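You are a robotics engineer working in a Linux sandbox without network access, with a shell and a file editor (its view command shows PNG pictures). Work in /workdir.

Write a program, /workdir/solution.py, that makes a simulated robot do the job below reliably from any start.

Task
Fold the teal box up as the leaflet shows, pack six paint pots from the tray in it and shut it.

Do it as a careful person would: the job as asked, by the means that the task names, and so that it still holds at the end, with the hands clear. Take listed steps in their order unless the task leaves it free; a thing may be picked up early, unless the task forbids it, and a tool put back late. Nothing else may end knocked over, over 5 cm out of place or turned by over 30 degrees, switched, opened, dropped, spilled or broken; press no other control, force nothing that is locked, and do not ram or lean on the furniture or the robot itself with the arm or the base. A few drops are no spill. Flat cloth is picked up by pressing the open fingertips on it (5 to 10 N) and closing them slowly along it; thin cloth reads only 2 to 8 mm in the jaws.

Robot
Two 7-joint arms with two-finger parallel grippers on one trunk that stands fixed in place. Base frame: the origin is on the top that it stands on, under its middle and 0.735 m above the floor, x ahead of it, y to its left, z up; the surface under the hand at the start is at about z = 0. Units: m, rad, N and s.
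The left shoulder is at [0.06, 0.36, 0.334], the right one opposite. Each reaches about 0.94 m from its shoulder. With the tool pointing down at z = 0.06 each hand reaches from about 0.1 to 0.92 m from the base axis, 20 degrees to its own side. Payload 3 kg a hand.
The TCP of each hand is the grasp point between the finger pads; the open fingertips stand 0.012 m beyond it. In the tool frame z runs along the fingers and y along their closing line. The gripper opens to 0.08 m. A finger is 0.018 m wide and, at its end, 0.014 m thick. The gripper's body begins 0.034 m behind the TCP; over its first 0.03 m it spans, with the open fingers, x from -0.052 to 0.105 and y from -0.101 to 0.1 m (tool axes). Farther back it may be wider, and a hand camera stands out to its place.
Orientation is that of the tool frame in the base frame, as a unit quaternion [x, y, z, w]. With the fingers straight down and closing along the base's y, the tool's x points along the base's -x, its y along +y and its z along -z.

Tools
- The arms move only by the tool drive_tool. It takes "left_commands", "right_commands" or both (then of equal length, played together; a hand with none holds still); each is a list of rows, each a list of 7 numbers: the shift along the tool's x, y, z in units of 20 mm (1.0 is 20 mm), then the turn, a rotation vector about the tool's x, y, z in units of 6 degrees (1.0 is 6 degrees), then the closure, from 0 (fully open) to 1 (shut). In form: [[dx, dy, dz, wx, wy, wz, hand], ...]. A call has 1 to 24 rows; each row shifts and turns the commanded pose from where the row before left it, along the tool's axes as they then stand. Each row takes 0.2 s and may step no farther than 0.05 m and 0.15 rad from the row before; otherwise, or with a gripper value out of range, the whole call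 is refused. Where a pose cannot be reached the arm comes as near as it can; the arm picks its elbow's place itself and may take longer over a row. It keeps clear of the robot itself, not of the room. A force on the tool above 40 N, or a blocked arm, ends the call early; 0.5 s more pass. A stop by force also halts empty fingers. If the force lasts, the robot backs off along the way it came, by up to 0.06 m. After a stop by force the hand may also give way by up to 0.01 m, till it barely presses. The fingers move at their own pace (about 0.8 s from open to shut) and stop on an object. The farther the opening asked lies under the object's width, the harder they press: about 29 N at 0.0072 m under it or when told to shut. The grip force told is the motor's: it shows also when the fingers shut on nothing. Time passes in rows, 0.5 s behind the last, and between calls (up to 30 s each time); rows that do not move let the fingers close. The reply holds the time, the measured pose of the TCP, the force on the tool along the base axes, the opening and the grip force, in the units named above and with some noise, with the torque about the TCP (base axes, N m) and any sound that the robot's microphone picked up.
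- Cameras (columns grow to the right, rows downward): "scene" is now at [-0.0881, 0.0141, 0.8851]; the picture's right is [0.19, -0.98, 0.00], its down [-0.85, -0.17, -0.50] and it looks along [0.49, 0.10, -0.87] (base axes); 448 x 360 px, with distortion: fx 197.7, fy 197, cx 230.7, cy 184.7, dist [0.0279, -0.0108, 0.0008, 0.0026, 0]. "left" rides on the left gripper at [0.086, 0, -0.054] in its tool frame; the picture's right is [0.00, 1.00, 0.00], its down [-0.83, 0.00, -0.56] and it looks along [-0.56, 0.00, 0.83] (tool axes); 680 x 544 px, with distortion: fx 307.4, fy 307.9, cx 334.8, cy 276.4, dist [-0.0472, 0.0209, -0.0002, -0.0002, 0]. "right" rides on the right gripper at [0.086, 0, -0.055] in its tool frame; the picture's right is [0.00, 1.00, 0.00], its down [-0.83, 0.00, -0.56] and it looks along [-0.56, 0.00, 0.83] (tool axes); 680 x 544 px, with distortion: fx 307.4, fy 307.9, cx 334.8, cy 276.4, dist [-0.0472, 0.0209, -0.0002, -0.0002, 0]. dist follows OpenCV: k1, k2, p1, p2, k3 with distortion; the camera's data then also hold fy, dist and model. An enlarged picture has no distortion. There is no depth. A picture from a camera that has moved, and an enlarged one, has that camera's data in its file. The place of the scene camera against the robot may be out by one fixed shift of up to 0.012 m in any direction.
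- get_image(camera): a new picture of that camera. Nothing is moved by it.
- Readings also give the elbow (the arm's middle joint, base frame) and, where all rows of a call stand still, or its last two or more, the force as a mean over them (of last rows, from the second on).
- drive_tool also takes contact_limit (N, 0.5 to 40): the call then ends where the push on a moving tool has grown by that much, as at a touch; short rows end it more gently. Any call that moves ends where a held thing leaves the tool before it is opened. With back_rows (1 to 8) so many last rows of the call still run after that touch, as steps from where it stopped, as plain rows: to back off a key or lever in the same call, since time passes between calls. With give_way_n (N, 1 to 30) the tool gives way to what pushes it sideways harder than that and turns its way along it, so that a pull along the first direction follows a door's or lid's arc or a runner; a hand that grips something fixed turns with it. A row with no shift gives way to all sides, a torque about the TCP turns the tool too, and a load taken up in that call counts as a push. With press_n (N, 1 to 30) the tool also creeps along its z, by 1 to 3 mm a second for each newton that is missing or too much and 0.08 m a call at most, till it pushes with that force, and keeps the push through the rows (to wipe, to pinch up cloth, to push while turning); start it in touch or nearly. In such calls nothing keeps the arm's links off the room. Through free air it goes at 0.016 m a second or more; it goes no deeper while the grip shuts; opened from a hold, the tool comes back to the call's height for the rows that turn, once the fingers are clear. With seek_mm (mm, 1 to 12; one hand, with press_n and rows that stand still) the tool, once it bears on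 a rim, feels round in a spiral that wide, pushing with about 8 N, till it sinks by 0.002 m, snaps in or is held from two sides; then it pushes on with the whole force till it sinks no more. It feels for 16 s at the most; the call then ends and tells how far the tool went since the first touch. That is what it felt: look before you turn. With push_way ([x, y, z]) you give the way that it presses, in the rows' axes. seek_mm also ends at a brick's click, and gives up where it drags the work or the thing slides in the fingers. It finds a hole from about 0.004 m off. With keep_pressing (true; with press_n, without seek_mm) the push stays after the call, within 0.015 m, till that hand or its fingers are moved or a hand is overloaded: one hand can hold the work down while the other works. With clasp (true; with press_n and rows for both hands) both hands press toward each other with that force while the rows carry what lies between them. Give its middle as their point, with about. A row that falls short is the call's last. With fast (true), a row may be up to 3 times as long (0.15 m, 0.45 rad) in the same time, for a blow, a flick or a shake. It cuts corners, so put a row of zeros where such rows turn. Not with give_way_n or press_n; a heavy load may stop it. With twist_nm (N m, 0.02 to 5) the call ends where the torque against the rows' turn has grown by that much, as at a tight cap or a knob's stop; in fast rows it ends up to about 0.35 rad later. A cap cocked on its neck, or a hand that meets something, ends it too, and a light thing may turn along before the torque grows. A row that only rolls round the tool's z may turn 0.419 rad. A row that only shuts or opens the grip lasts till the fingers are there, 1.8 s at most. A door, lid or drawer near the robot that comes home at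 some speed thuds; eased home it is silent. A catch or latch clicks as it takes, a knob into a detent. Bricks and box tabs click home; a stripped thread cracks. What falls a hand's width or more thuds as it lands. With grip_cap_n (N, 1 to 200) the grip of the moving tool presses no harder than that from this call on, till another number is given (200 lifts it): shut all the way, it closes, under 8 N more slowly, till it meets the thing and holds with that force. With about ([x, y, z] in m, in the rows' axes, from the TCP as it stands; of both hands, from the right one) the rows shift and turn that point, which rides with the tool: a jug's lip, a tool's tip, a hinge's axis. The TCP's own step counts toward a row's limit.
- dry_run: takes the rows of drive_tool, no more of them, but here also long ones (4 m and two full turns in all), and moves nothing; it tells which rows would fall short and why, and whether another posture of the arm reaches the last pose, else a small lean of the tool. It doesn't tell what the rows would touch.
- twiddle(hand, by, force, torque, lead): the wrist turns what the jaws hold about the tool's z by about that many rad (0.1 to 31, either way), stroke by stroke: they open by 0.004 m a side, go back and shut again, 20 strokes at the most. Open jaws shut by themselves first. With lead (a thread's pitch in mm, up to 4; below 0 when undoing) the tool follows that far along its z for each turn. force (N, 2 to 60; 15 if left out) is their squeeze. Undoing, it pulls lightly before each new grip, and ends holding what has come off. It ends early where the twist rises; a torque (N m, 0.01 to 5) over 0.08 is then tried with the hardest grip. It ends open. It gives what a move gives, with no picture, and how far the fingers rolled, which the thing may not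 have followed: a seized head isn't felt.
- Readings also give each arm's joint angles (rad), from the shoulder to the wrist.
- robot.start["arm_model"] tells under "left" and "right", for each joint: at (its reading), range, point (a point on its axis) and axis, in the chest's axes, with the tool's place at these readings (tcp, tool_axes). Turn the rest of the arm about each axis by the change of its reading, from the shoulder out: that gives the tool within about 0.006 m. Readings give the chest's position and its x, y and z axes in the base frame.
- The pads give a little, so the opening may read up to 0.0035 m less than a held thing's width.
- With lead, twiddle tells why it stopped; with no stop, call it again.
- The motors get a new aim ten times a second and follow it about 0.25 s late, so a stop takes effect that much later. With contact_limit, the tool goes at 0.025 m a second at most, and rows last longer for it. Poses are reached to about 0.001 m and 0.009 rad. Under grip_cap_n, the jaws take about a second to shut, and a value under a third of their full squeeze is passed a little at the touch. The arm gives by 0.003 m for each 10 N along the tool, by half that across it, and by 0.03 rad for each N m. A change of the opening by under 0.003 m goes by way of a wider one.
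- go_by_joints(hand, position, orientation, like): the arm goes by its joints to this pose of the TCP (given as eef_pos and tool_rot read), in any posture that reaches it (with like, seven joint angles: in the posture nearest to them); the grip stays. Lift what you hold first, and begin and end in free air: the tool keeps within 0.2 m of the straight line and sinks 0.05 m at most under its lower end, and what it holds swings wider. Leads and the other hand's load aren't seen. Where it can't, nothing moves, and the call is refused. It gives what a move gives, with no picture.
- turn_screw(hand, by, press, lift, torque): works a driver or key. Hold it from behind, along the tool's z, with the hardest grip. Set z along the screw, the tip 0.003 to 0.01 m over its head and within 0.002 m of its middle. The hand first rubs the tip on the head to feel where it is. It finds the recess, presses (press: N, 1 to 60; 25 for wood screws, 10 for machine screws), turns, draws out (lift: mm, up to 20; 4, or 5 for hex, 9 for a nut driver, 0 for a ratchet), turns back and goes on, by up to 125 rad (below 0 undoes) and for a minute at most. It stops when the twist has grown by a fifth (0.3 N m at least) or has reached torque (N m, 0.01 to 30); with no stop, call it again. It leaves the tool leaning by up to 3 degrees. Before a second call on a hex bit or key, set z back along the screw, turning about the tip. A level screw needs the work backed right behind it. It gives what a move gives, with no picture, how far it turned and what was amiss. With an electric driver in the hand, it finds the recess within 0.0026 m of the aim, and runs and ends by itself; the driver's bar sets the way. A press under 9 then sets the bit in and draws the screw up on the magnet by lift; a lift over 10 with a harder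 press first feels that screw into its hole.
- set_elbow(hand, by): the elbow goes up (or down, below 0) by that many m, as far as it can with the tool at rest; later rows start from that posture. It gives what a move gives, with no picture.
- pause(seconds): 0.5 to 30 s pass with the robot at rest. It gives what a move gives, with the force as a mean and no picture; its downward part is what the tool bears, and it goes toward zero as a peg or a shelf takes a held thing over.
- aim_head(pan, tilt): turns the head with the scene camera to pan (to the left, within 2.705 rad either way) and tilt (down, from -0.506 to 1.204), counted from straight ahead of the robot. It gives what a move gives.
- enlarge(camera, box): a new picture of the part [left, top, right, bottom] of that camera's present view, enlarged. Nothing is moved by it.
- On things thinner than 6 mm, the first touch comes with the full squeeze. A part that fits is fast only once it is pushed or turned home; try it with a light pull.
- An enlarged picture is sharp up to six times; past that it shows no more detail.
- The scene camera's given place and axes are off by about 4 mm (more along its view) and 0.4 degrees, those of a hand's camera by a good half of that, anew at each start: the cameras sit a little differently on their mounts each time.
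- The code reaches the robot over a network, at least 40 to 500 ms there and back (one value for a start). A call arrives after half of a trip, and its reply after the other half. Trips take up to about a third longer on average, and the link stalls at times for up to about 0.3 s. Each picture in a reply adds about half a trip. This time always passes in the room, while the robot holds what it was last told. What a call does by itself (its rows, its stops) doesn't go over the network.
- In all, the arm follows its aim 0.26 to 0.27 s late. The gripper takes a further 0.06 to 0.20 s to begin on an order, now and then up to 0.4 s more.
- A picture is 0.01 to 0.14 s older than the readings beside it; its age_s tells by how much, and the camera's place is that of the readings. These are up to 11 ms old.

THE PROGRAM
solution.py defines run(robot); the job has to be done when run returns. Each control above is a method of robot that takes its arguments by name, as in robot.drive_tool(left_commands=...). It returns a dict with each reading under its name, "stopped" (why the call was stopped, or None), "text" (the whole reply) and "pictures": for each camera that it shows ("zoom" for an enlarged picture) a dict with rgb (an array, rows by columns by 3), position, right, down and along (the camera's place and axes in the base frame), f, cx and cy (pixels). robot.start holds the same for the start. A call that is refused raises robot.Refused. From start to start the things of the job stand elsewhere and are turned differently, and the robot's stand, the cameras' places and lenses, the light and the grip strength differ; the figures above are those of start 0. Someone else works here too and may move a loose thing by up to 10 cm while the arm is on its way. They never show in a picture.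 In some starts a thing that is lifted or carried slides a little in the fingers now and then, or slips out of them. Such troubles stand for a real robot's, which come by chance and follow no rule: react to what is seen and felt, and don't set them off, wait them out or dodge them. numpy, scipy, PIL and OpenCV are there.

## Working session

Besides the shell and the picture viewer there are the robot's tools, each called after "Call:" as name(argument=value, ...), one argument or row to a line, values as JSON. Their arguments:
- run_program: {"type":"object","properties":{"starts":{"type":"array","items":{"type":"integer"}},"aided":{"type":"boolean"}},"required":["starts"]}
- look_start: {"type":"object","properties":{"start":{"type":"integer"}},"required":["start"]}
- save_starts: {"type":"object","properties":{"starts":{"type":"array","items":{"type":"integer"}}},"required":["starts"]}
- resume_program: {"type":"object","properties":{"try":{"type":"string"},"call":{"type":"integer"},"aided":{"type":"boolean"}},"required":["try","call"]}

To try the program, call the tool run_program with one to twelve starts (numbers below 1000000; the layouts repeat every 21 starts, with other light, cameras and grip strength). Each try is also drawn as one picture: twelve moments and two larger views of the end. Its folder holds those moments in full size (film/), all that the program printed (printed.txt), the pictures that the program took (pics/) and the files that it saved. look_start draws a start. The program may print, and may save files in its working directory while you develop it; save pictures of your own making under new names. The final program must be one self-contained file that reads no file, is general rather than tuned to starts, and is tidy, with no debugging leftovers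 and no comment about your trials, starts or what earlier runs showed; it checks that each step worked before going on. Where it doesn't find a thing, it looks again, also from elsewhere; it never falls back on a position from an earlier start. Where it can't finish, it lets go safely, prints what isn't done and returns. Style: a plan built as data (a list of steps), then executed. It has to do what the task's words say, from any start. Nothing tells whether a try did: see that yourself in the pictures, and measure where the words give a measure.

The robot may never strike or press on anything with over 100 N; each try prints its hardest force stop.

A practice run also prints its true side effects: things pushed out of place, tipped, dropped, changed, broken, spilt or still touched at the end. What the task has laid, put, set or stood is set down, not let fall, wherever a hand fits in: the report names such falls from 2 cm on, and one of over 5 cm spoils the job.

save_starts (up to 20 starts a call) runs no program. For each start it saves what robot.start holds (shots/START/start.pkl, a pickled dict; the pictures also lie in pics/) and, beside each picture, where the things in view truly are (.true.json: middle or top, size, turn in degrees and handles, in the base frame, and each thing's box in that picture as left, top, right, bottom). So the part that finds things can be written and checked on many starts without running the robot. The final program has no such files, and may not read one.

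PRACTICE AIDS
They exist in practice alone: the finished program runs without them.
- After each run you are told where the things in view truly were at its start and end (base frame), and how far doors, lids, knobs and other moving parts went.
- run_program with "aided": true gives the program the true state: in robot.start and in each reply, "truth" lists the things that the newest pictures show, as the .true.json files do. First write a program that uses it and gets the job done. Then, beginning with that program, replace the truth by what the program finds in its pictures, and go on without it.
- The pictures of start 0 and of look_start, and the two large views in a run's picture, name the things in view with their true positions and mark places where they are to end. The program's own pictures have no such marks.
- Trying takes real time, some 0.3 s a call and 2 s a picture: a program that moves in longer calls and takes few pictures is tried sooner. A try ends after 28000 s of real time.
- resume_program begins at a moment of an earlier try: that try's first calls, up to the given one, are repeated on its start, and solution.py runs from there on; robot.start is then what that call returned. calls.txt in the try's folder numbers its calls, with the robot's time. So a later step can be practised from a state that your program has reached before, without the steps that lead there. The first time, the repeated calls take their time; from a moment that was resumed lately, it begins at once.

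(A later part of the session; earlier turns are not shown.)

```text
truly, at the end (base frame, m): teal box middle [0.356, 0.199, 0.002], turned -2.0 degrees; paint pot middle [0.263, -0.19, 0.018], turned 65.0 degrees; teal box inside top [0.356, 0.2, 0.003], turned -2.0 degrees; paint pot middle [0.199, -0.116, 0.018], turned 67.0 degrees; paint pot middle [0.269, -0.123, 0.018], turned 79.0 degrees; paint pot middle [0.129, -0.11, 0.018], turned 95.0 degrees; paint pot middle [0.193, -0.184, 0.018], turned 93.0 degrees; paint pot middle [0.123, -0.177, 0.018], turned 81.0 degrees; folded blue t-shirt middle [0.326, -0.467, 0.031], turned -89.0 degrees; folded green t-shirt middle [0.328, -0.463, 0.01], turned -91.0 degrees; teal box lid flap middle [0.367, 0.49, 0.002], turned to 0.3 degrees (shut 90.0, open 0.0); teal box lid middle [0.364, 0.398, 0.002], turned to -0.1 degrees (shut 90.0, open 0.0); teal box left lid wing middle [0.265, 0.405, 0.002], turned to 0.3 degrees (shut 90.0, open 0.0); teal box right lid wing middle [0.463, 0.397, 0.002], turned to 0.3 degrees (shut 90.0, open 0.0); teal box left back ear middle [0.294, 0.283, 0.034], turned to 72.0 degrees (shut 90.0, open 0.0); teal box right back ear middle [0.426, 0.278, 0.034], turned to 71.9 degrees (shut 90.0, open 0.0)
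truly, parts that move: teal box lid flap turns from 90 (shut) to 0 (open) degrees: 0 at the start, 0 to 0.3 on the way, 0.3 at the end; teal box left lid wing turns from 90 (shut) to 0 (open) degrees: 0 at the start, 0 to 0.3 on the way, 0.3 at the end; teal box lid turns from 90 (shut) to 0 (open) degrees: 0 at the start, -0.2 to 1.1 on the way, -0.1 at the end; teal box left back ear turns from 90 (shut) to 0 (open) degrees: 0 at the start, -1 to 142.3 on the way, 72 at the end; teal box right lid wing turns from 90 (shut) to 0 (open) degrees: 0 at the start, 0 to 0.3 on the way, 0.3 at the end; teal box back wall turns from 90 (shut) to 0 (open) degrees: -0 at the start, -0.4 to 0.2 on the way, 0.1 at the end; teal box right back ear turns from 90 (shut) to 0 (open) degrees: 0 at the start, -2.6 to 141.1 on the way, 71.9 at the end; teal box right side turns from 90 (shut) to 0 (open) degrees: -0 at the start, -0 to 135.8 on the way, 71.8 at the end
Trying to raise the front wall: the front wall stands at only -0 degrees
Trying to raise the front wall: the front wall stands at only 0 degrees
Trying to raise the front wall: the front wall stands at only -0 degrees
Trying to raise the front wall: the front wall stands at only 0 degrees
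Trying to raise the front wall: the front wall stands at only -0 degrees
Trying to raise the front wall: the front wall stands at only 0 degrees
Trying to raise the front wall: the front wall stands at only 0 degrees
Not done: raise the front wall; roll the inner wall over the ears and click its tabs in; bring the lid within reach; fold up the right wing; fold up the left wing; fold up the flap; bring the box between the arms; crease the left back ear; crease the right back ear; raise the back wall; pack pot 1; pack pot 2; pack pot 3; pack pot 4; pack pot 5; pack pot 6; shut the lid and see that it stays so with the hands away

start 94: the program ran to its end; ended at 1038 s after 618 calls; force stops 3, the hardest at 40 N; side effects: none; picture: runs/093_start94/film.png
truly, at the start (base frame, m): teal box middle [0.054, 0.172, 0.002], turned -59.0 degrees; paint pot middle [0.156, -0.213, 0.018], turned -15.0 degrees; teal box inside top [0.055, 0.173, 0.003], turned -59.0 degrees; paint pot middle [0.149, -0.143, 0.018], turned 13.0 degrees; paint pot middle [0.223, -0.207, 0.018], turned -1.0 degrees; paint pot middle [0.217, -0.137, 0.018], turned -13.0 degrees; paint pot middle [0.143, -0.073, 0.018], turned 1.0 degrees; paint pot middle [0.21, -0.067, 0.018], turned 15.0 degrees; box leaflet middle [0.562, 0.091, 0.133], turned -92.0 degrees; folded blue t-shirt middle [0.275, -0.517, 0.031], turned -89.0 degrees; folded green t-shirt middle [0.278, -0.513, 0.01], turned -91.0 degrees; teal box right lid wing middle [0.278, 0.193, 0.002], turned to 0.0 degrees (shut 90.0, open 0.0); tray middle [0.183, -0.14, 0.005], turned 5.0 degrees; teal box lid flap middle [0.302, 0.324, 0.002], turned to 0.0 degrees (shut 90.0, open 0.0)
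truly, at the end (base frame, m): teal box middle [0.307, 0.188, 0.002], turned 1.0 degrees; paint pot middle [0.156, -0.213, 0.018], turned -15.0 degrees; teal box inside top [0.307, 0.189, 0.003], turned 1.0 degrees; paint pot middle [0.149, -0.143, 0.018], turned 13.0 degrees; paint pot middle [0.223, -0.207, 0.018], turned -1.0 degrees; paint pot middle [0.217, -0.137, 0.018], turned -13.0 degrees; paint pot middle [0.143, -0.073, 0.018], turned 1.0 degrees; paint pot middle [0.21, -0.067, 0.018], turned 15.0 degrees; folded blue t-shirt middle [0.275, -0.517, 0.031], turned -89.0 degrees; folded green t-shirt middle [0.278, -0.513, 0.01], turned -91.0 degrees; teal box lid flap middle [0.3, 0.479, 0.002], turned to 0.3 degrees (shut 90.0, open 0.0); teal box right lid wing middle [0.401, 0.392, 0.002], turned to 0.3 degrees (shut 90.0, open 0.0); teal box lid middle [0.302, 0.387, 0.002], turned to -0.1 degrees (shut 90.0, open 0.0); teal box right back ear middle [0.373, 0.271, 0.035], turned to 72.7 degrees (shut 90.0, open 0.0); teal box left lid wing middle [0.203, 0.388, 0.002], turned to 0.1 degrees (shut 90.0, open 0.0); teal box back wall middle [0.304, 0.29, 0.002], turned to 0.0 degrees (shut 90.0, open 0.0)
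truly, parts that move: teal box right lid wing turns from 90 (shut) to 0 (open) degrees: 0 at the start, 0 to 0.3 on the way, 0.3 at the end; teal box lid flap turns from 90 (shut) to 0 (open) degrees: 0 at the start, 0 to 0.3 on the way, 0.3 at the end; teal box left lid wing turns from 90 (shut) to 0 (open) degrees: 0 at the start, 0 to 0.1 on the way, 0.1 at the end; teal box lid turns from 90 (shut) to 0 (open) degrees: 0 at the start, -0.2 to 1.2 on the way, -0.1 at the end; teal box right side turns from 90 (shut) to 0 (open) degrees: -0 at the start, -0.1 to 135.8 on the way, 68.9 at the end; teal box right back ear turns from 90 (shut) to 0 (open) degrees: 0 at the start, -2.6 to 141.8 on the way, 72.7 at the end; teal box right front ear turns from 90 (shut) to 0 (open) degrees: -0 at the start, -2.6 to 142.9 on the way, 72.5 at the end; teal box back wall turns from 90 (shut) to 0 (open) degrees: -0 at the start, -1.1 to 0.2 on the way, 0 at the end
Trying to raise the front wall: the front wall stands at only -0 degrees
Trying to raise the front wall: the front wall stands at only -0 degrees
Trying to raise the front wall: the front wall stands at only -0 degrees
Trying to raise the front wall: the front wall stands at only 0 degrees
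Trying to raise the front wall: the front wall stands at only 0 degrees
Trying to raise the front wall: the front wall stands at only -0 degrees
Trying to raise the front wall: the front wall stands at only -0 degrees
Not done: raise the front wall; roll the inner wall over the ears and click its tabs in; bring the lid within reach; fold up the right wing; fold up the left wing; fold up the flap; bring the box between the arms; crease the left back ear; crease the right back ear; raise the back wall; pack pot 1; pack pot 2; pack pot 3; pack pot 4; pack pot 5; pack pot 6; shut the lid and see that it stays so with the hands away

start 95: the program ran to its end; ended at 817 s after 488 calls; force stops 0; side effects: none; picture: runs/093_start95/film.png
truly, at the start (base frame, m): teal box middle [0.196, 0.149, 0.002], turned -61.0 degrees; paint pot middle [0.165, -0.119, 0.018], turned -57.0 degrees; teal box inside top [0.197, 0.15, 0.003], turned -61.0 degrees; paint pot middle [0.257, -0.151, 0.018], turned -55.0 degrees; paint pot middle [0.101, -0.149, 0.018], turned -85.0 degrees; paint pot middle [0.13, -0.21, 0.018], turned -71.0 degrees; paint pot middle [0.193, -0.181, 0.018], turned -83.0 degrees; paint pot middle [0.228, -0.09, 0.018], turned -69.0 degrees; box leaflet middle [0.641, 0.166, 0.133], turned -101.0 degrees; folded blue t-shirt middle [0.326, -0.467, 0.031], turned -89.0 degrees; folded green t-shirt middle [0.328, -0.463, 0.01], turned -91.0 degrees; teal box right lid wing middle [0.421, 0.161, 0.002], turned to 0.0 degrees (shut 90.0, open 0.0); teal box right back ear middle [0.338, 0.103, 0.002], turned to 0.0 degrees (shut 90.0, open 0.0); teal box lid flap middle [0.451, 0.291, 0.002], turned to 0.0 degrees (shut 90.0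, open 0.0); teal box lid middle [0.37, 0.246, 0.002], turned to 0.0 degrees (shut 90.0, open 0.0); teal box right side middle [0.249, 0.054, 0.002], turned to -0.0 degrees (shut 90.0, open 0.0)
truly, at the end (base frame, m): teal box middle [0.354, 0.199, 0.002], turned -2.0 degrees; paint pot middle [0.165, -0.119, 0.018], turned -57.0 degrees; teal box inside top [0.354, 0.201, 0.003], turned -2.0 degrees; paint pot middle [0.257, -0.151, 0.018], turned -55.0 degrees; paint pot middle [0.101, -0.149, 0.018], turned -85.0 degrees; paint pot middle [0.13, -0.21, 0.018], turned -71.0 degrees; paint pot middle [0.193, -0.181, 0.018], turned -83.0 degrees; paint pot middle [0.228, -0.09, 0.018], turned -69.0 degrees; folded blue t-shirt middle [0.326, -0.467, 0.031], turned -89.0 degrees; folded green t-shirt middle [0.328, -0.463, 0.01], turned -91.0 degrees; teal box lid flap middle [0.365, 0.491, 0.002], turned to 0.5 degrees (shut 90.0, open 0.0); teal box lid middle [0.361, 0.399, 0.002], turned to -0.1 degrees (shut 90.0, open 0.0); teal box left lid wing middle [0.263, 0.406, 0.002], turned to 0.1 degrees (shut 90.0, open 0.0); teal box right lid wing middle [0.46, 0.398, 0.002], turned to 0.2 degrees (shut 90.0, open 0.0); teal box left back ear middle [0.292, 0.284, 0.034], turned to 72.9 degrees (shut 90.0, open 0.0); teal box right back ear middle [0.422, 0.278, 0.034], turned to 73.4 degrees (shut 90.0, open 0.0)
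truly, parts that move: teal box right lid wing turns from 90 (shut) to 0 (open) degrees: 0 at the start, 0 to 0.3 on the way, 0.2 at the end; teal box right back ear turns from 90 (shut) to 0 (open) degrees: 0 at the start, -0.7 to 141.3 on the way, 73.4 at the end; teal box lid flap turns from 90 (shut) to 0 (open) degrees: 0 at the start, 0 to 0.5 on the way, 0.5 at the end; teal box lid turns from 90 (shut) to 0 (open) degrees: 0 at the start, -0.2 to 1.1 on the way, -0.1 at the end; teal box right side turns from 90 (shut) to 0 (open) degrees: -0 at the start, -0 to 134.6 on the way, 72.3 at the end; teal box left lid wing turns from 90 (shut) to 0 (open) degrees: 0 at the start, 0 to 0.2 on the way, 0.1 at the end; teal box left back ear turns from 90 (shut) to 0 (open) degrees: 0 at the start, -3.1 to 142.3 on the way, 72.9 at the end; teal box back wall turns from 90 (shut) to 0 (open) degrees: -0 at the start, -1 to 0.2 on the way, 0.1 at the end
Trying to raise the front wall: the front wall stands at only 0 degrees
Trying to raise the front wall: the front wall stands at only -0 degrees
Trying to raise the front wall: the front wall stands at only -0 degrees
Trying to raise the front wall: the front wall stands at only -0 degrees
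Trying to raise the front wall: the front wall stands at only -0 degrees
Trying to raise the front wall: the front wall stands at only -1 degrees
Trying to raise the front wall: the front wall stands at only -1 degrees
Not done: raise the front wall; roll the inner wall over the ears and click its tabs in; bring the lid within reach; fold up the right wing; fold up the left wing; fold up the flap; bring the box between the arms; crease the left back ear; crease the right back ear; raise the back wall; pack pot 1; pack pot 2; pack pot 3; pack pot 4; pack pot 5; pack pot 6; shut the lid and see that it stays so with the hands away

start 96: the program ran to its end; ended at 849 s after 531 calls; force stops 0; side effects: none; picture: runs/093_start96/film.png
truly, at the start (base frame, m): teal box middle [0.13, 0.184, 0.002], turned -83.0 degrees; paint pot middle [0.118, -0.056, 0.018], turned 170.0 degrees; teal box inside top [0.131, 0.184, 0.003], turned -83.0 degrees; paint pot middle [0.181, -0.131, 0.018], turned -176.0 degrees; paint pot middle [0.175, -0.201, 0.018], turned 172.0 degrees; paint pot middle [0.186, -0.061, 0.018], turned 156.0 degrees; paint pot middle [0.108, -0.196, 0.018], turned -174.0 degrees; paint pot middle [0.113, -0.126, 0.018], turned 158.0 degrees; box leaflet middle [0.593, 0.136, 0.133], turned -110.0 degrees; folded blue t-shirt middle [0.326, -0.467, 0.031], turned -89.0 degrees; folded green t-shirt middle [0.328, -0.463, 0.01], turned -91.0 degrees; teal box lid flap middle [0.419, 0.219, 0.002], turned to 0.0 degrees (shut 90.0, open 0.0); teal box right lid wing middle [0.343, 0.11, 0.002], turned to 0.0 degrees (shut 90.0, open 0.0); teal box lid middle [0.328, 0.208, 0.002], turned to 0.0 degrees (shut 90.0, open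 0.0)
truly, at the end (base frame, m): teal box middle [0.343, 0.203, 0.002], turned -4.0 degrees; paint pot middle [0.118, -0.056, 0.018], turned 170.0 degrees; teal box inside top [0.343, 0.204, 0.003], turned -4.0 degrees; paint pot middle [0.181, -0.131, 0.018], turned -176.0 degrees; paint pot middle [0.175, -0.201, 0.018], turned 172.0 degrees; paint pot middle [0.186, -0.061, 0.018], turned 156.0 degrees; paint pot middle [0.108, -0.196, 0.018], turned -174.0 degrees; paint pot middle [0.113, -0.126, 0.018], turned 158.0 degrees; folded blue t-shirt middle [0.326, -0.467, 0.031], turned -89.0 degrees; folded green t-shirt middle [0.328, -0.463, 0.01], turned -91.0 degrees; teal box lid flap middle [0.364, 0.494, 0.002], turned to 0.3 degrees (shut 90.0, open 0.0); teal box lid middle [0.357, 0.401, 0.002], turned to -0.1 degrees (shut 90.0, open 0.0); teal box left lid wing middle [0.259, 0.411, 0.002], turned to 0.2 degrees (shut 90.0, open 0.0); teal box right lid wing middle [0.456, 0.398, 0.002], turned to 0.3 degrees (shut 90.0, open 0.0); teal box left back ear middle [0.284, 0.289, 0.034], turned to 72.2 degrees (shut 90.0, open 0.0); teal box right back ear middle [0.414, 0.279, 0.034], turned to 73.0 degrees (shut 90.0, open 0.0)
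truly, parts that move: teal box lid flap turns from 90 (shut) to 0 (open) degrees: 0 at the start, 0 to 0.3 on the way, 0.3 at the end; teal box right lid wing turns from 90 (shut) to 0 (open) degrees: 0 at the start, 0 to 0.3 on the way, 0.3 at the end; teal box lid turns from 90 (shut) to 0 (open) degrees: 0 at the start, -0.2 to 0.2 on the way, -0.1 at the end; teal box left lid wing turns from 90 (shut) to 0 (open) degrees: 0 at the start, 0 to 0.2 on the way, 0.2 at the end; teal box left back ear turns from 90 (shut) to 0 (open) degrees: 0 at the start, -1.2 to 142 on the way, 72.2 at the end; teal box left side turns from 90 (shut) to 0 (open) degrees: -0 at the start, -0 to 135.6 on the way, 72.7 at the end; teal box right back ear turns from 90 (shut) to 0 (open) degrees: 0 at the start, -3.3 to 142.7 on the way, 73 at the end; teal box back wall turns from 90 (shut) to 0 (open) degrees: -0 at the start, -0.3 to 0.3 on the way, 0 at the end
Trying to raise the front wall: the front wall stands at only 0 degrees
Trying to raise the front wall: the front wall stands at only -0 degrees
Trying to raise the front wall: the front wall stands at only -0 degrees
Trying to raise the front wall: the front wall stands at only -0 degrees
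Trying to raise the front wall: the front wall stands at only 0 degrees
Trying to raise the front wall: the front wall stands at only 0 degrees
Trying to raise the front wall: the front wall stands at only 0 degrees
Not done: raise the front wall; roll the inner wall over the ears and click its tabs in; bring the lid within reach; fold up the right wing; fold up the left wing; fold up the flap; bring the box between the arms; crease the left back ear; crease the right back ear; raise the back wall; pack pot 1; pack pot 2; pack pot 3; pack pot 4; pack pot 5; pack pot 6; shut the lid and see that it stays so with the hands away

start 97: the program ran to its end; ended at 1017 s after 613 calls; force stops 4, the hardest at 40 N; side effects: none; picture: runs/093_start97/film.png
truly, at the start (base frame, m): teal box middle [0.054, 0.179, 0.002], turned -91.0 degrees; paint pot middle [0.248, -0.069, 0.018], turned 99.0 degrees; teal box inside top [0.056, 0.179, 0.003], turned -91.0 degrees; paint pot middle [0.181, -0.087, 0.018], turned 87.0 degrees; paint pot middle [0.132, -0.171, 0.018], turned 101.0 degrees; paint pot middle [0.199, -0.153, 0.018], turned 113.0 degrees; paint pot middle [0.113, -0.106, 0.018], turned 115.0 degrees; paint pot middle [0.267, -0.134, 0.018], turned 85.0 degrees; box leaflet middle [0.54, 0.057, 0.133], turned -97.0 degrees; teal box lid flap middle [0.346, 0.172, 0.002], turned to 0.0 degrees (shut 90.0, open 0.0); folded blue t-shirt middle [0.275, -0.517, 0.031], turned -89.0 degrees; folded green t-shirt middle [0.278, -0.513, 0.01], turned -91.0 degrees; teal box lid middle [0.254, 0.174, 0.002], turned to 0.0 degrees (shut 90.0, open 0.0); teal box right lid wing middle [0.255, 0.075, 0.002], turned to 0.0 degrees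 (shut 90.0, open 0.0)
truly, at the end (base frame, m): teal box middle [0.345, 0.199, 0.002], turned -5.0 degrees; paint pot middle [0.248, -0.069, 0.018], turned 99.0 degrees; teal box inside top [0.346, 0.201, 0.003], turned -5.0 degrees; paint pot middle [0.181, -0.087, 0.018], turned 87.0 degrees; paint pot middle [0.132, -0.171, 0.018], turned 101.0 degrees; paint pot middle [0.199, -0.153, 0.018], turned 113.0 degrees; paint pot middle [0.113, -0.106, 0.018], turned 115.0 degrees; paint pot middle [0.267, -0.134, 0.018], turned 85.0 degrees; folded blue t-shirt middle [0.275, -0.517, 0.031], turned -89.0 degrees; teal box lid flap middle [0.373, 0.49, 0.002], turned to 0.2 degrees (shut 90.0, open 0.0); folded green t-shirt middle [0.278, -0.513, 0.01], turned -91.0 degrees; teal box lid middle [0.364, 0.398, 0.002], turned to -0.0 degrees (shut 90.0, open 0.0); teal box left lid wing middle [0.266, 0.41, 0.002], turned to 0.1 degrees (shut 90.0, open 0.0); teal box right lid wing middle [0.463, 0.391, 0.002], turned to 0.4 degrees (shut 90.0, open 0.0); teal box left back ear middle [0.288, 0.287, 0.034], turned to 72.7 degrees (shut 90.0, open 0.0); teal box right back ear middle [0.418, 0.274, 0.034], turned to 73.3 degrees (shut 90.0, open 0.0)
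truly, parts that move: teal box lid flap turns from 90 (shut) to 0 (open) degrees: 0 at the start, 0 to 0.3 on the way, 0.2 at the end; teal box lid turns from 90 (shut) to 0 (open) degrees: 0 at the start, -0.2 to 1 on the way, -0 at the end; teal box right lid wing turns from 90 (shut) to 0 (open) degrees: 0 at the start, 0 to 0.5 on the way, 0.4 at the end; teal box left lid wing turns from 90 (shut) to 0 (open) degrees: 0 at the start, 0 to 0.1 on the way, 0.1 at the end; teal box left back ear turns from 90 (shut) to 0 (open) degrees: 0 at the start, -1.2 to 141.3 on the way, 72.7 at the end; teal box right back ear turns from 90 (shut) to 0 (open) degrees: 0 at the start, -4.5 to 143.3 on the way, 73.3 at the end; teal box back wall turns from 90 (shut) to 0 (open) degrees: -0 at the start, -1.2 to 0.2 on the way, 0 at the end; teal box right side turns from 90 (shut) to 0 (open) degrees: -0 at the start, -0 to 136.8 on the way, 73.6 at the end
Trying to raise the front wall: the front wall stands at only -0 degrees
Trying to raise the front wall: the front wall stands at only -0 degrees
Trying to raise the front wall: the front wall stands at only 0 degrees
Trying to raise the front wall: the front wall stands at only -0 degrees
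Trying to raise the front wall: the front wall stands at only 0 degrees
Trying to raise the front wall: the front wall stands at only -1 degrees
Trying to raise the front wall: the front wall stands at only -0 degrees
Not done: raise the front wall; roll the inner wall over the ears and click its tabs in; bring the lid within reach; fold up the right wing; fold up the left wing; fold up the flap; bring the box between the arms; crease the left back ear; crease the right back ear; raise the back wall; pack pot 1; pack pot 2; pack pot 3; pack pot 4; pack pot 5; pack pot 6; shut the lid and see that it stays so with the hands away

start 98: the program ran to its end; ended at 816 s after 524 calls; force stops 0; side effects: none; picture: runs/093_start98/film.png
truly, at the start (base frame, m): teal box middle [0.185, 0.128, 0.002], turned -68.0 degrees; paint pot middle [0.113, -0.247, 0.018], turned -165.0 degrees; teal box inside top [0.187, 0.129, 0.003], turned -68.0 degrees; paint pot middle [0.169, -0.102, 0.018], turned 165.0 degrees; paint pot middle [0.181, -0.241, 0.018], turned -179.0 degrees; paint pot middle [0.101, -0.108, 0.018], turned 179.0 degrees; paint pot middle [0.107, -0.178, 0.018], turned 167.0 degrees; paint pot middle [0.175, -0.171, 0.018], turned -167.0 degrees; box leaflet middle [0.628, 0.021, 0.133], turned -98.0 degrees; teal box right lid wing middle [0.41, 0.113, 0.002], turned to 0.0 degrees (shut 90.0, open 0.0); teal box lid flap middle [0.455, 0.239, 0.002], turned to 0.0 degrees (shut 90.0, open 0.0); teal box right back ear middle [0.321, 0.065, 0.002], turned to 0.0 degrees (shut 90.0, open 0.0); teal box lid middle [0.369, 0.204, 0.002], turned to 0.0 degrees (shut 90.0, open 0.0)
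truly, at the end (base frame, m): teal box middle [0.352, 0.198, 0.002], turned -2.0 degrees; paint pot middle [0.113, -0.247, 0.018], turned -165.0 degrees; teal box inside top [0.352, 0.2, 0.003], turned -2.0 degrees; paint pot middle [0.169, -0.102, 0.018], turned 165.0 degrees; paint pot middle [0.181, -0.241, 0.018], turned -179.0 degrees; paint pot middle [0.101, -0.108, 0.018], turned 179.0 degrees; paint pot middle [0.107, -0.178, 0.018], turned 167.0 degrees; paint pot middle [0.175, -0.171, 0.018], turned -167.0 degrees; folded blue t-shirt middle [0.325, -0.517, 0.031], turned -89.0 degrees; folded green t-shirt middle [0.328, -0.513, 0.01], turned -91.0 degrees; teal box lid flap middle [0.361, 0.49, 0.002], turned to 0.2 degrees (shut 90.0, open 0.0); teal box lid middle [0.358, 0.397, 0.002], turned to -0.1 degrees (shut 90.0, open 0.0); teal box left lid wing middle [0.26, 0.403, 0.002], turned to 0.1 degrees (shut 90.0, open 0.0); teal box right lid wing middle [0.457, 0.397, 0.002], turned to 0.3 degrees (shut 90.0, open 0.0); teal box left back ear middle [0.29, 0.282, 0.034], turned to 72.3 degrees (shut 90.0, open 0.0); teal box right back ear middle [0.42, 0.278, 0.034], turned to 72.5 degrees (shut 90.0, open 0.0)
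truly, parts that move: teal box right lid wing turns from 90 (shut) to 0 (open) degrees: 0 at the start, 0 to 0.3 on the way, 0.3 at the end; teal box lid flap turns from 90 (shut) to 0 (open) degrees: 0 at the start, 0 to 0.2 on the way, 0.2 at the end; teal box right back ear turns from 90 (shut) to 0 (open) degrees: 0 at the start, -3.4 to 141.9 on the way, 72.5 at the end; teal box lid turns from 90 (shut) to 0 (open) degrees: 0 at the start, -0.2 to 0.6 on the way, -0.1 at the end; teal box left lid wing turns from 90 (shut) to 0 (open) degrees: 0 at the start, 0 to 0.1 on the way, 0.1 at the end; teal box left back ear turns from 90 (shut) to 0 (open) degrees: 0 at the start, -0.9 to 142.5 on the way, 72.3 at the end; teal box back wall turns from 90 (shut) to 0 (open) degrees: -0 at the start, -0.3 to 0.2 on the way, 0.1 at the end; teal box right side turns from 90 (shut) to 0 (open) degrees: -0 at the start, -0 to 136.2 on the way, 73.1 at the end
Trying to raise the front wall: the front wall stands at only -0 degrees
Trying to raise the front wall: the front wall stands at only 0 degrees
Trying to raise the front wall: the front wall stands at only -0 degrees
Trying to raise the front wall: the front wall stands at only -0 degrees
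Trying to raise the front wall: the front wall stands at only 0 degrees
Trying to raise the front wall: the front wall stands at only -1 degrees
Trying to raise the front wall: the front wall stands at only -1 degrees
Not done: raise the front wall; roll the inner wall over the ears and click its tabs in; bring the lid within reach; fold up the right wing; fold up the left wing; fold up the flap; bring the box between the arms; crease the left back ear; crease the right back ear; raise the back wall; pack pot 1; pack pot 2; pack pot 3; pack pot 4; pack pot 5; pack pot 6; shut the lid and see that it stays so with the hands away

start 99: the program ran to its end; ended at 818 s after 554 calls; force stops 2, the hardest at 40 N; side effects: none; picture: runs/093_start99/film.png
truly, at the start (base frame, m): teal box middle [0.185, 0.111, 0.002], turned -89.0 degrees; paint pot middle [0.141, -0.125, 0.018], turned 67.0 degrees; teal box inside top [0.186, 0.111, 0.003], turned -89.0 degrees; paint pot middle [0.071, -0.119, 0.018], turned 95.0 degrees; paint pot middle [0.204, -0.199, 0.018], turned 65.0 degrees; paint pot middle [0.211, -0.132, 0.018], turned 79.0 degrees; paint pot middle [0.065, -0.187, 0.018], turned 81.0 degrees; paint pot middle [0.135, -0.193, 0.018], turned 93.0 degrees; folded blue t-shirt middle [0.326, -0.517, 0.031], turned -89.0 degrees; folded green t-shirt middle [0.329, -0.513, 0.01], turned -91.0 degrees; box leaflet middle [0.64, 0.09, 0.133], turned -87.0 degrees; teal box right lid wing middle [0.388, 0.015, 0.002], turned to 0.0 degrees (shut 90.0, open 0.0); teal box lid flap middle [0.476, 0.115, 0.002], turned to 0.0 degrees (shut 90.0, open 0.0); teal box lid middle [0.384, 0.113, 0.002], turned to 0.0 degrees (shut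 90.0, open 0.0); teal box right back ear middle [0.288, 0.003, 0.002], turned to 0.0 degrees (shut 90.0, open 0.0); teal box back wall middle [0.287, 0.112, 0.002], turned to -0.0 degrees (shut 90.0, open 0.0)
truly, at the end (base frame, m): teal box middle [0.348, 0.201, 0.002], turned -2.0 degrees; paint pot middle [0.141, -0.125, 0.018], turned 67.0 degrees; teal box inside top [0.348, 0.203, 0.003], turned -2.0 degrees; paint pot middle [0.071, -0.119, 0.018], turned 95.0 degrees; paint pot middle [0.204, -0.199, 0.018], turned 65.0 degrees; paint pot middle [0.211, -0.132, 0.018], turned 79.0 degrees; paint pot middle [0.065, -0.187, 0.018], turned 81.0 degrees; paint pot middle [0.135, -0.193, 0.018], turned 93.0 degrees; folded blue t-shirt middle [0.326, -0.517, 0.031], turned -89.0 degrees; folded green t-shirt middle [0.329, -0.513, 0.01], turned -91.0 degrees; teal box lid flap middle [0.357, 0.492, 0.002], turned to 0.3 degrees (shut 90.0, open 0.0); teal box lid middle [0.354, 0.4, 0.002], turned to -0.1 degrees (shut 90.0, open 0.0); teal box right lid wing middle [0.453, 0.4, 0.002], turned to 0.3 degrees (shut 90.0, open 0.0); teal box left lid wing middle [0.256, 0.407, 0.002], turned to 0.2 degrees (shut 90.0, open 0.0); teal box right back ear middle [0.416, 0.28, 0.034], turned to 72.2 degrees (shut 90.0, open 0.0); teal box left back ear middle [0.285, 0.285, 0.034], turned to 72.3 degrees (shut 90.0, open 0.0)
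truly, parts that move: teal box right lid wing turns from 90 (shut) to 0 (open) degrees: 0 at the start, 0 to 0.3 on the way, 0.3 at the end; teal box lid flap turns from 90 (shut) to 0 (open) degrees: 0 at the start, 0 to 0.3 on the way, 0.3 at the end; teal box lid turns from 90 (shut) to 0 (open) degrees: 0 at the start, -0.1 to 0.7 on the way, -0.1 at the end; teal box right back ear turns from 90 (shut) to 0 (open) degrees: 0 at the start, -1.2 to 141.8 on the way, 72.2 at the end; teal box back wall turns from 90 (shut) to 0 (open) degrees: -0 at the start, -0.9 to 0.2 on the way, 0 at the end; teal box left back ear turns from 90 (shut) to 0 (open) degrees: 0 at the start, -1 to 143 on the way, 72.3 at the end; teal box left lid wing turns from 90 (shut) to 0 (open) degrees: 0 at the start, 0 to 0.2 on the way, 0.2 at the end; teal box right side turns from 90 (shut) to 0 (open) degrees: -0 at the start, -0 to 135.9 on the way, 72.3 at the end
Trying to turn in the right back ear: stopped in row 1 (right hand): the force on the tool passed its limit at 40 N (the readings are from after the stop); the commanded pose is now the measured one
Trying to raise the front wall: the front wall stands at only -0 degrees
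Trying to raise the front wall: the front wall stands at only 0 degrees
Trying to raise the front wall: the front wall stands at only 0 degrees
Trying to raise the front wall: the front wall stands at only -1 degrees
Trying to raise the front wall: the front wall stands at only -0 degrees
Trying to raise the front wall: the front wall stands at only -0 degrees
Trying to raise the front wall: the front wall stands at only -0 degrees
Not done: raise the front wall; roll the inner wall over the ears and click its tabs in; bring the lid within reach; fold up the right wing; fold up the left wing; fold up the flap; bring the box between the arms; crease the left back ear; crease the right back ear; raise the back wall; pack pot 1; pack pot 2; pack pot 3; pack pot 4; pack pot 5; pack pot 6; shut the lid and see that it stays so with the hands away
```

```bash
cd /workdir; grep -n LATCHED src/*; cat src/30_box.py
```

```text
src/70_moves.py:167:LATCHED = {**{name: 89.5 for name in PANELS if "side" in name or "front ear" in name}, **rolled(89.5, 88, 92.5)}
src/70_moves.py:205:        paths.append(Path([down, over, [at(-55, HOVER, 36, folds=[LATCHED])]], abs(x) / 100))
src/80_job.py:343:        if sum(self.box.folds[name] for name in LATCHED) < PRIED - 3:
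src/80_job.py:359:        self.box, self.eyes.locked = self.box.folded(LATCHED), list(LATCHED)
src/80_job.py:362:        self.guesses = [LATCHED, rolled(48, 36, 72), rolled(45, 60, 40), rolled(5, 90, 25)]
src/80_job.py:373:        self.box.folds.update(LATCHED)


# ---------------------------------------------------------------- the box and the things around it
# Box frame: origin under the middle of the base, x to the right side, y toward the lid.

CARD = 3.2
INSIDE = np.array([82.4, 68.4])             # half the room between the folded walls
RIM_Y, RIM_HEIGHT = -73.3, 54.5             # top of the folded front wall
POTS, POT_RADIUS, POT_HEIGHT, TRAY_FLOOR = 6, 19, 27, 4
LID_HEIGHT = (TRAY_FLOOR + POT_HEIGHT) * MM
TRAY_SIZE = np.array([0.22, 0.15, 0.012])
LEAFLET_SIZE, LEAFLET_SLANT = np.array([0.42, 0.193, 0.265]), 0.14
TABLE_LEFT = 0.5                            # beyond this y the card may overhang the table
SQUARE = np.array([(-1, -1, 0), (1, -1, 0), (1, 1, 0), (-1, 1, 0)])
TABLE_CORNERS = (0.22, 0.07, 0) + SQUARE * (0.36, 0.48, 0)      # of the part of the table that is searched
PLACE_SCALE = np.array([1, 1, 0.003])       # makes a turn of the box comparable with a shift

Panel = namedtuple("Panel", "parent hinge out reach outline")


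def cut_blank():
    """The panels as they lie flat: the middle of each hinge, the way out to the free edge and the outline."""
    panels = {}

    def add(name, parent, hinge, out, outline):
        outline = np.array([(*corner, CARD / 2) for corner in outline])
        hinge, out = np.array([*hinge, CARD / 2]), np.array([*out, 0.0])
        panels[name] = Panel(parent, hinge, out, ((outline - hinge) @ out).max(), outline)

    def across(name, parent, out, half):
        add(name, parent, (0, half[0][1]), (0, out), half + [(-x, y) for x, y in half[::-1]])

    across("base", None, 1, [(84, -76.5), (84, 76.5)])
    across("front wall", "base", -1, [(84, -76.5), (84, -127.5)])
    across("wall top", "front wall", -1, [(84, -127.5), (82, -134)])
    across("inner wall", "wall top", -1, [(80, -134), (77.5, -182)])
    across("back wall", "base", 1, [(83.5, 76.5), (83.5, 127.5)])
    across("lid", "back wall", 1, [(79.5, 127.5), (79.5, 270.5)])
    across("lid flap", "lid", 1, [(73, 270.5), (62, 312.5)])
    wing = [(79.5, 133), (88, 135), (97, 142), (107, 156), (114, 167), (121.5, 182), (121.5, 247), (79.5, 263)]
    ear = [(87, 73.2), (87, 131), (123, 131), (132.5, 112), (132.5, 73.2)]
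    for side, sx in (("left", -1), ("right", 1)):
        add(f"{side} side", "base", (84 * sx, 0), (sx, 0),
            [(sx * x, y) for x, y in ((84, -73.2), (134.5, -73.2), (134.5, 73.2), (84, 73.2))])
        add(f"{side} lid wing", "lid", (79.5 * sx, 214.5), (sx, 0), [(sx * x, y) for x, y in wing])
        for end, sy in (("front", -1), ("back", 1)):
            add(f"{side} {end} ear", f"{side} side", (84 * sx, 73.2 * sy), (0, sy), [(sx * x, sy * y) for x, y in ear])
    return panels


PANELS = cut_blank()


def along_outline(outline, spacing):
    return np.concatenate([np.linspace(a, b, int(np.ceil(length(b - a) / spacing)), endpoint=False)
                           for a, b in zip(outline, np.roll(outline, -1, 0))])


def cover(outline):
    middle = outline.mean(0)
    return np.concatenate([along_outline(middle + (outline - middle) * scale, spacing)
                           for scale, spacing in ((1, 8), (0.6, 15), (0.25, 20))])


PANEL_POINTS = {name: cover(panel.outline) for name, panel in PANELS.items()}

# A tool pose to pass. If it names the states that the box may then be in, the planner checks it.
Way = namedtuple("Way", "p R gap speed folds", defaults=(0, 0.12, None))


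class Box:
    """Where the box lies and how far each crease is folded, in degrees."""

    def __init__(self, x, y, yaw, folds=()):
        self.place = np.array([x, y, yaw], float)
        self.origin, self.axes = np.array([x, y, 0.0]), turn(UP, yaw)
        self.folds = {**dict.fromkeys(PANELS, 0), **dict(folds)}

    @property
    def swing(self):
        """How far the lid has come from lying flat (0) to shut (180)."""
        return self.folds["back wall"] + self.folds["lid"]

    def moved(self, place):
        return Box(*place, self.folds)

    def folded(self, folds):
        return Box(*self.place, {**self.folds, **folds})

    def world(self, points):
        return self.origin + np.asarray(points) * MM @ self.axes.T

    def local(self, points):
        return (points - self.origin) @ self.axes / MM

    def placed(self, ways):
        return [way._replace(p=self.world(way.p), R=self.axes @ way.R) for way in ways]

    def frames(self):
        frames = {}
        for name, panel in PANELS.items():
            R, t = frames.get(panel.parent, (np.eye(3), np.zeros(3)))
            turned = R @ turn((panel.out[1], -panel.out[0], 0), self.folds[name])
            frames[name] = turned, R @ panel.hinge + t - turned @ panel.hinge
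        return frames

    def points(self):
        frames = self.frames()
        return self.world(np.concatenate([p @ frames[name][0].T + frames[name][1] for name, p in PANEL_POINTS.items()]))

    def gone(self, other):
        """How far the farthest corner of the blank has to go to lie as the other does."""
        ends = [(x, y, 0) for x in (-84, 84) for y in (-182, 312)]
        return length(self.world(ends) - other.world(ends)).max()

    def holds(self, pot):
        """Whether a pot stands inside, leaving room along the walls for the wings and the flap."""
        return (abs(self.local(pot)[:2]) < INSIDE - POT_RADIUS - 5).all()

    def raised_points(self):
        points = self.points()
        return points[points[:, 2] > 2 * CARD * MM]


def post_distance(points, x, y, radius, top):
    return np.maximum(np.hypot(points[..., 0] - x, points[..., 1] - y) - radius, points[..., 2] - top)


def in_frame(points, place):
    return (points - (place[0], place[1], 0)) @ turn(UP, place[2])


class Room:
    """All that is to be kept clear of besides the box. Places are (x, y, yaw)."""

    def __init__(self, shoulders):
        self.shoulders = shoulders
        self.leaflet = None             # middle of its lower edge, its x along that edge and its y to its back
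        self.tray = None
        self.pots = []                  # middles of their lids

    def robot_distance(self, points):
        parts = [post_distance(points, -0.015, 0, 0.03, 2), post_distance(points, 0, 0, 0.052, 0.08),
                 block_distance(points, (-0.09, -0.032, 0.06), (0.075, 0.032, 0.105))]
        for x, y, z in self.shoulders:
            parts += [post_distance(points, x, y, 0.072, z - 0.1),
                      block_distance(points, (x - 0.155, y - 0.095, -1), (x - 0.02, y + 0.095, 0.09))]
        return np.min(parts, axis=0)

    def leaflet_distance(self, points):
        if self.leaflet is None:
            return block_distance(points, (0.3, -2, -1), (2, 2, LEAFLET_SIZE[2]))
        p = in_frame(points, self.leaflet)
        width, depth, height = LEAFLET_SIZE
        return np.maximum(block_distance(p, (-width / 2, 0, -1), (width / 2, depth, height)),
                          p @ unit((0, -height, LEAFLET_SLANT)))

    def tray_distance(self, points):
        return block_distance(in_frame(points, self.tray), -TRAY_SIZE * (0.5, 0.5, 100), TRAY_SIZE * (0.5, 0.5, 1))

    def bounds_distance(self, points):
        """The arms keep off the far wall, under its shelf and over whatever lies beyond the right arm."""
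        return np.min([0.74 - points[..., 0], block_distance(points, (0.46, -2, 0.69), (2, 2, 2)),
                       block_distance(points, (0.14, -2, -1), (2, -0.33, 0.05))], axis=0)

    def distance(self, points):
        return np.min([self.robot_distance(points), self.leaflet_distance(points), self.bounds_distance(points)], axis=0)

    def card_distance(self, points, passing=False):
        """Flat card can pass under the robot's feet, though it cannot be worked on there."""
        robot = np.where(passing & (points[..., 2] < 2 * CARD * MM), 1, self.robot_distance(points))
        return np.min([robot, self.leaflet_distance(points), self.bounds_distance(points), self.tray_distance(points)], axis=0)

    def settle(self, box):
        """The nearest place at which the box has room around it."""
        def faults(change):
            crowding = np.maximum(0.035 - self.card_distance(box.moved(box.place + change / PLACE_SCALE).points()[::3]), 0)
            return np.append(change, 2 * length(crowding))

        return box.place + optimize.least_squares(faults, np.zeros(3), x_scale=0.01, max_nfev=25).x / PLACE_SCALE

    def slide(self, box, goal, count=12):
        """Places by which the box gets to a goal on the table, on a short way that keeps off the things around."""
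        points = box.local(box.points())[::3] * MM

        def places(inner):
            return np.vstack([box.place, inner.reshape(-1, 3) / PLACE_SCALE, goal])

        def faults(inner):
            all_places = places(inner)
            cloud = points @ inverse(turn(UP, all_places[:, 2])) + (all_places * (1, 1, 0))[:, None]
            crowding = length(np.maximum(0.014 - self.card_distance(cloud, passing=True), 0))
            return np.append(np.diff(all_places * PLACE_SCALE, axis=0), 2 * crowding)

        straight = np.linspace(box.place, goal, count + 1)[1:-1] * PLACE_SCALE
        return places(optimize.least_squares(faults, straight.ravel(), x_scale=0.01, max_nfev=25).x)

    def handy_spot(self, near, spare):
        """The free place for a pot on the tray that is nearest to a point."""
        grid = np.array(list(itertools.product(np.linspace(-0.07, 0.07, 15), (-0.035, 0, 0.035), [0])))
        spots = grid @ turn(UP, self.tray[2]).T + (*self.tray[:2], LID_HEIGHT)
        return min(spots, key=lambda spot: length(spot - near) + sum(length(spot - pot) < 0.06 for pot in self.pots if pot is not spare))

    def pot_points(self, spare=None):
        rim = heading(np.arange(0, 360, 24)) * (POT_RADIUS - CARD / 2) * MM - CARD / 2 * MM * UP
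        lid = np.vstack([rim, rim[::3] * (0.4, 0.4, 1)])
        return np.concatenate([np.zeros((0, 3))] + [pot + lid for pot in self.pots if pot is not spare])
```

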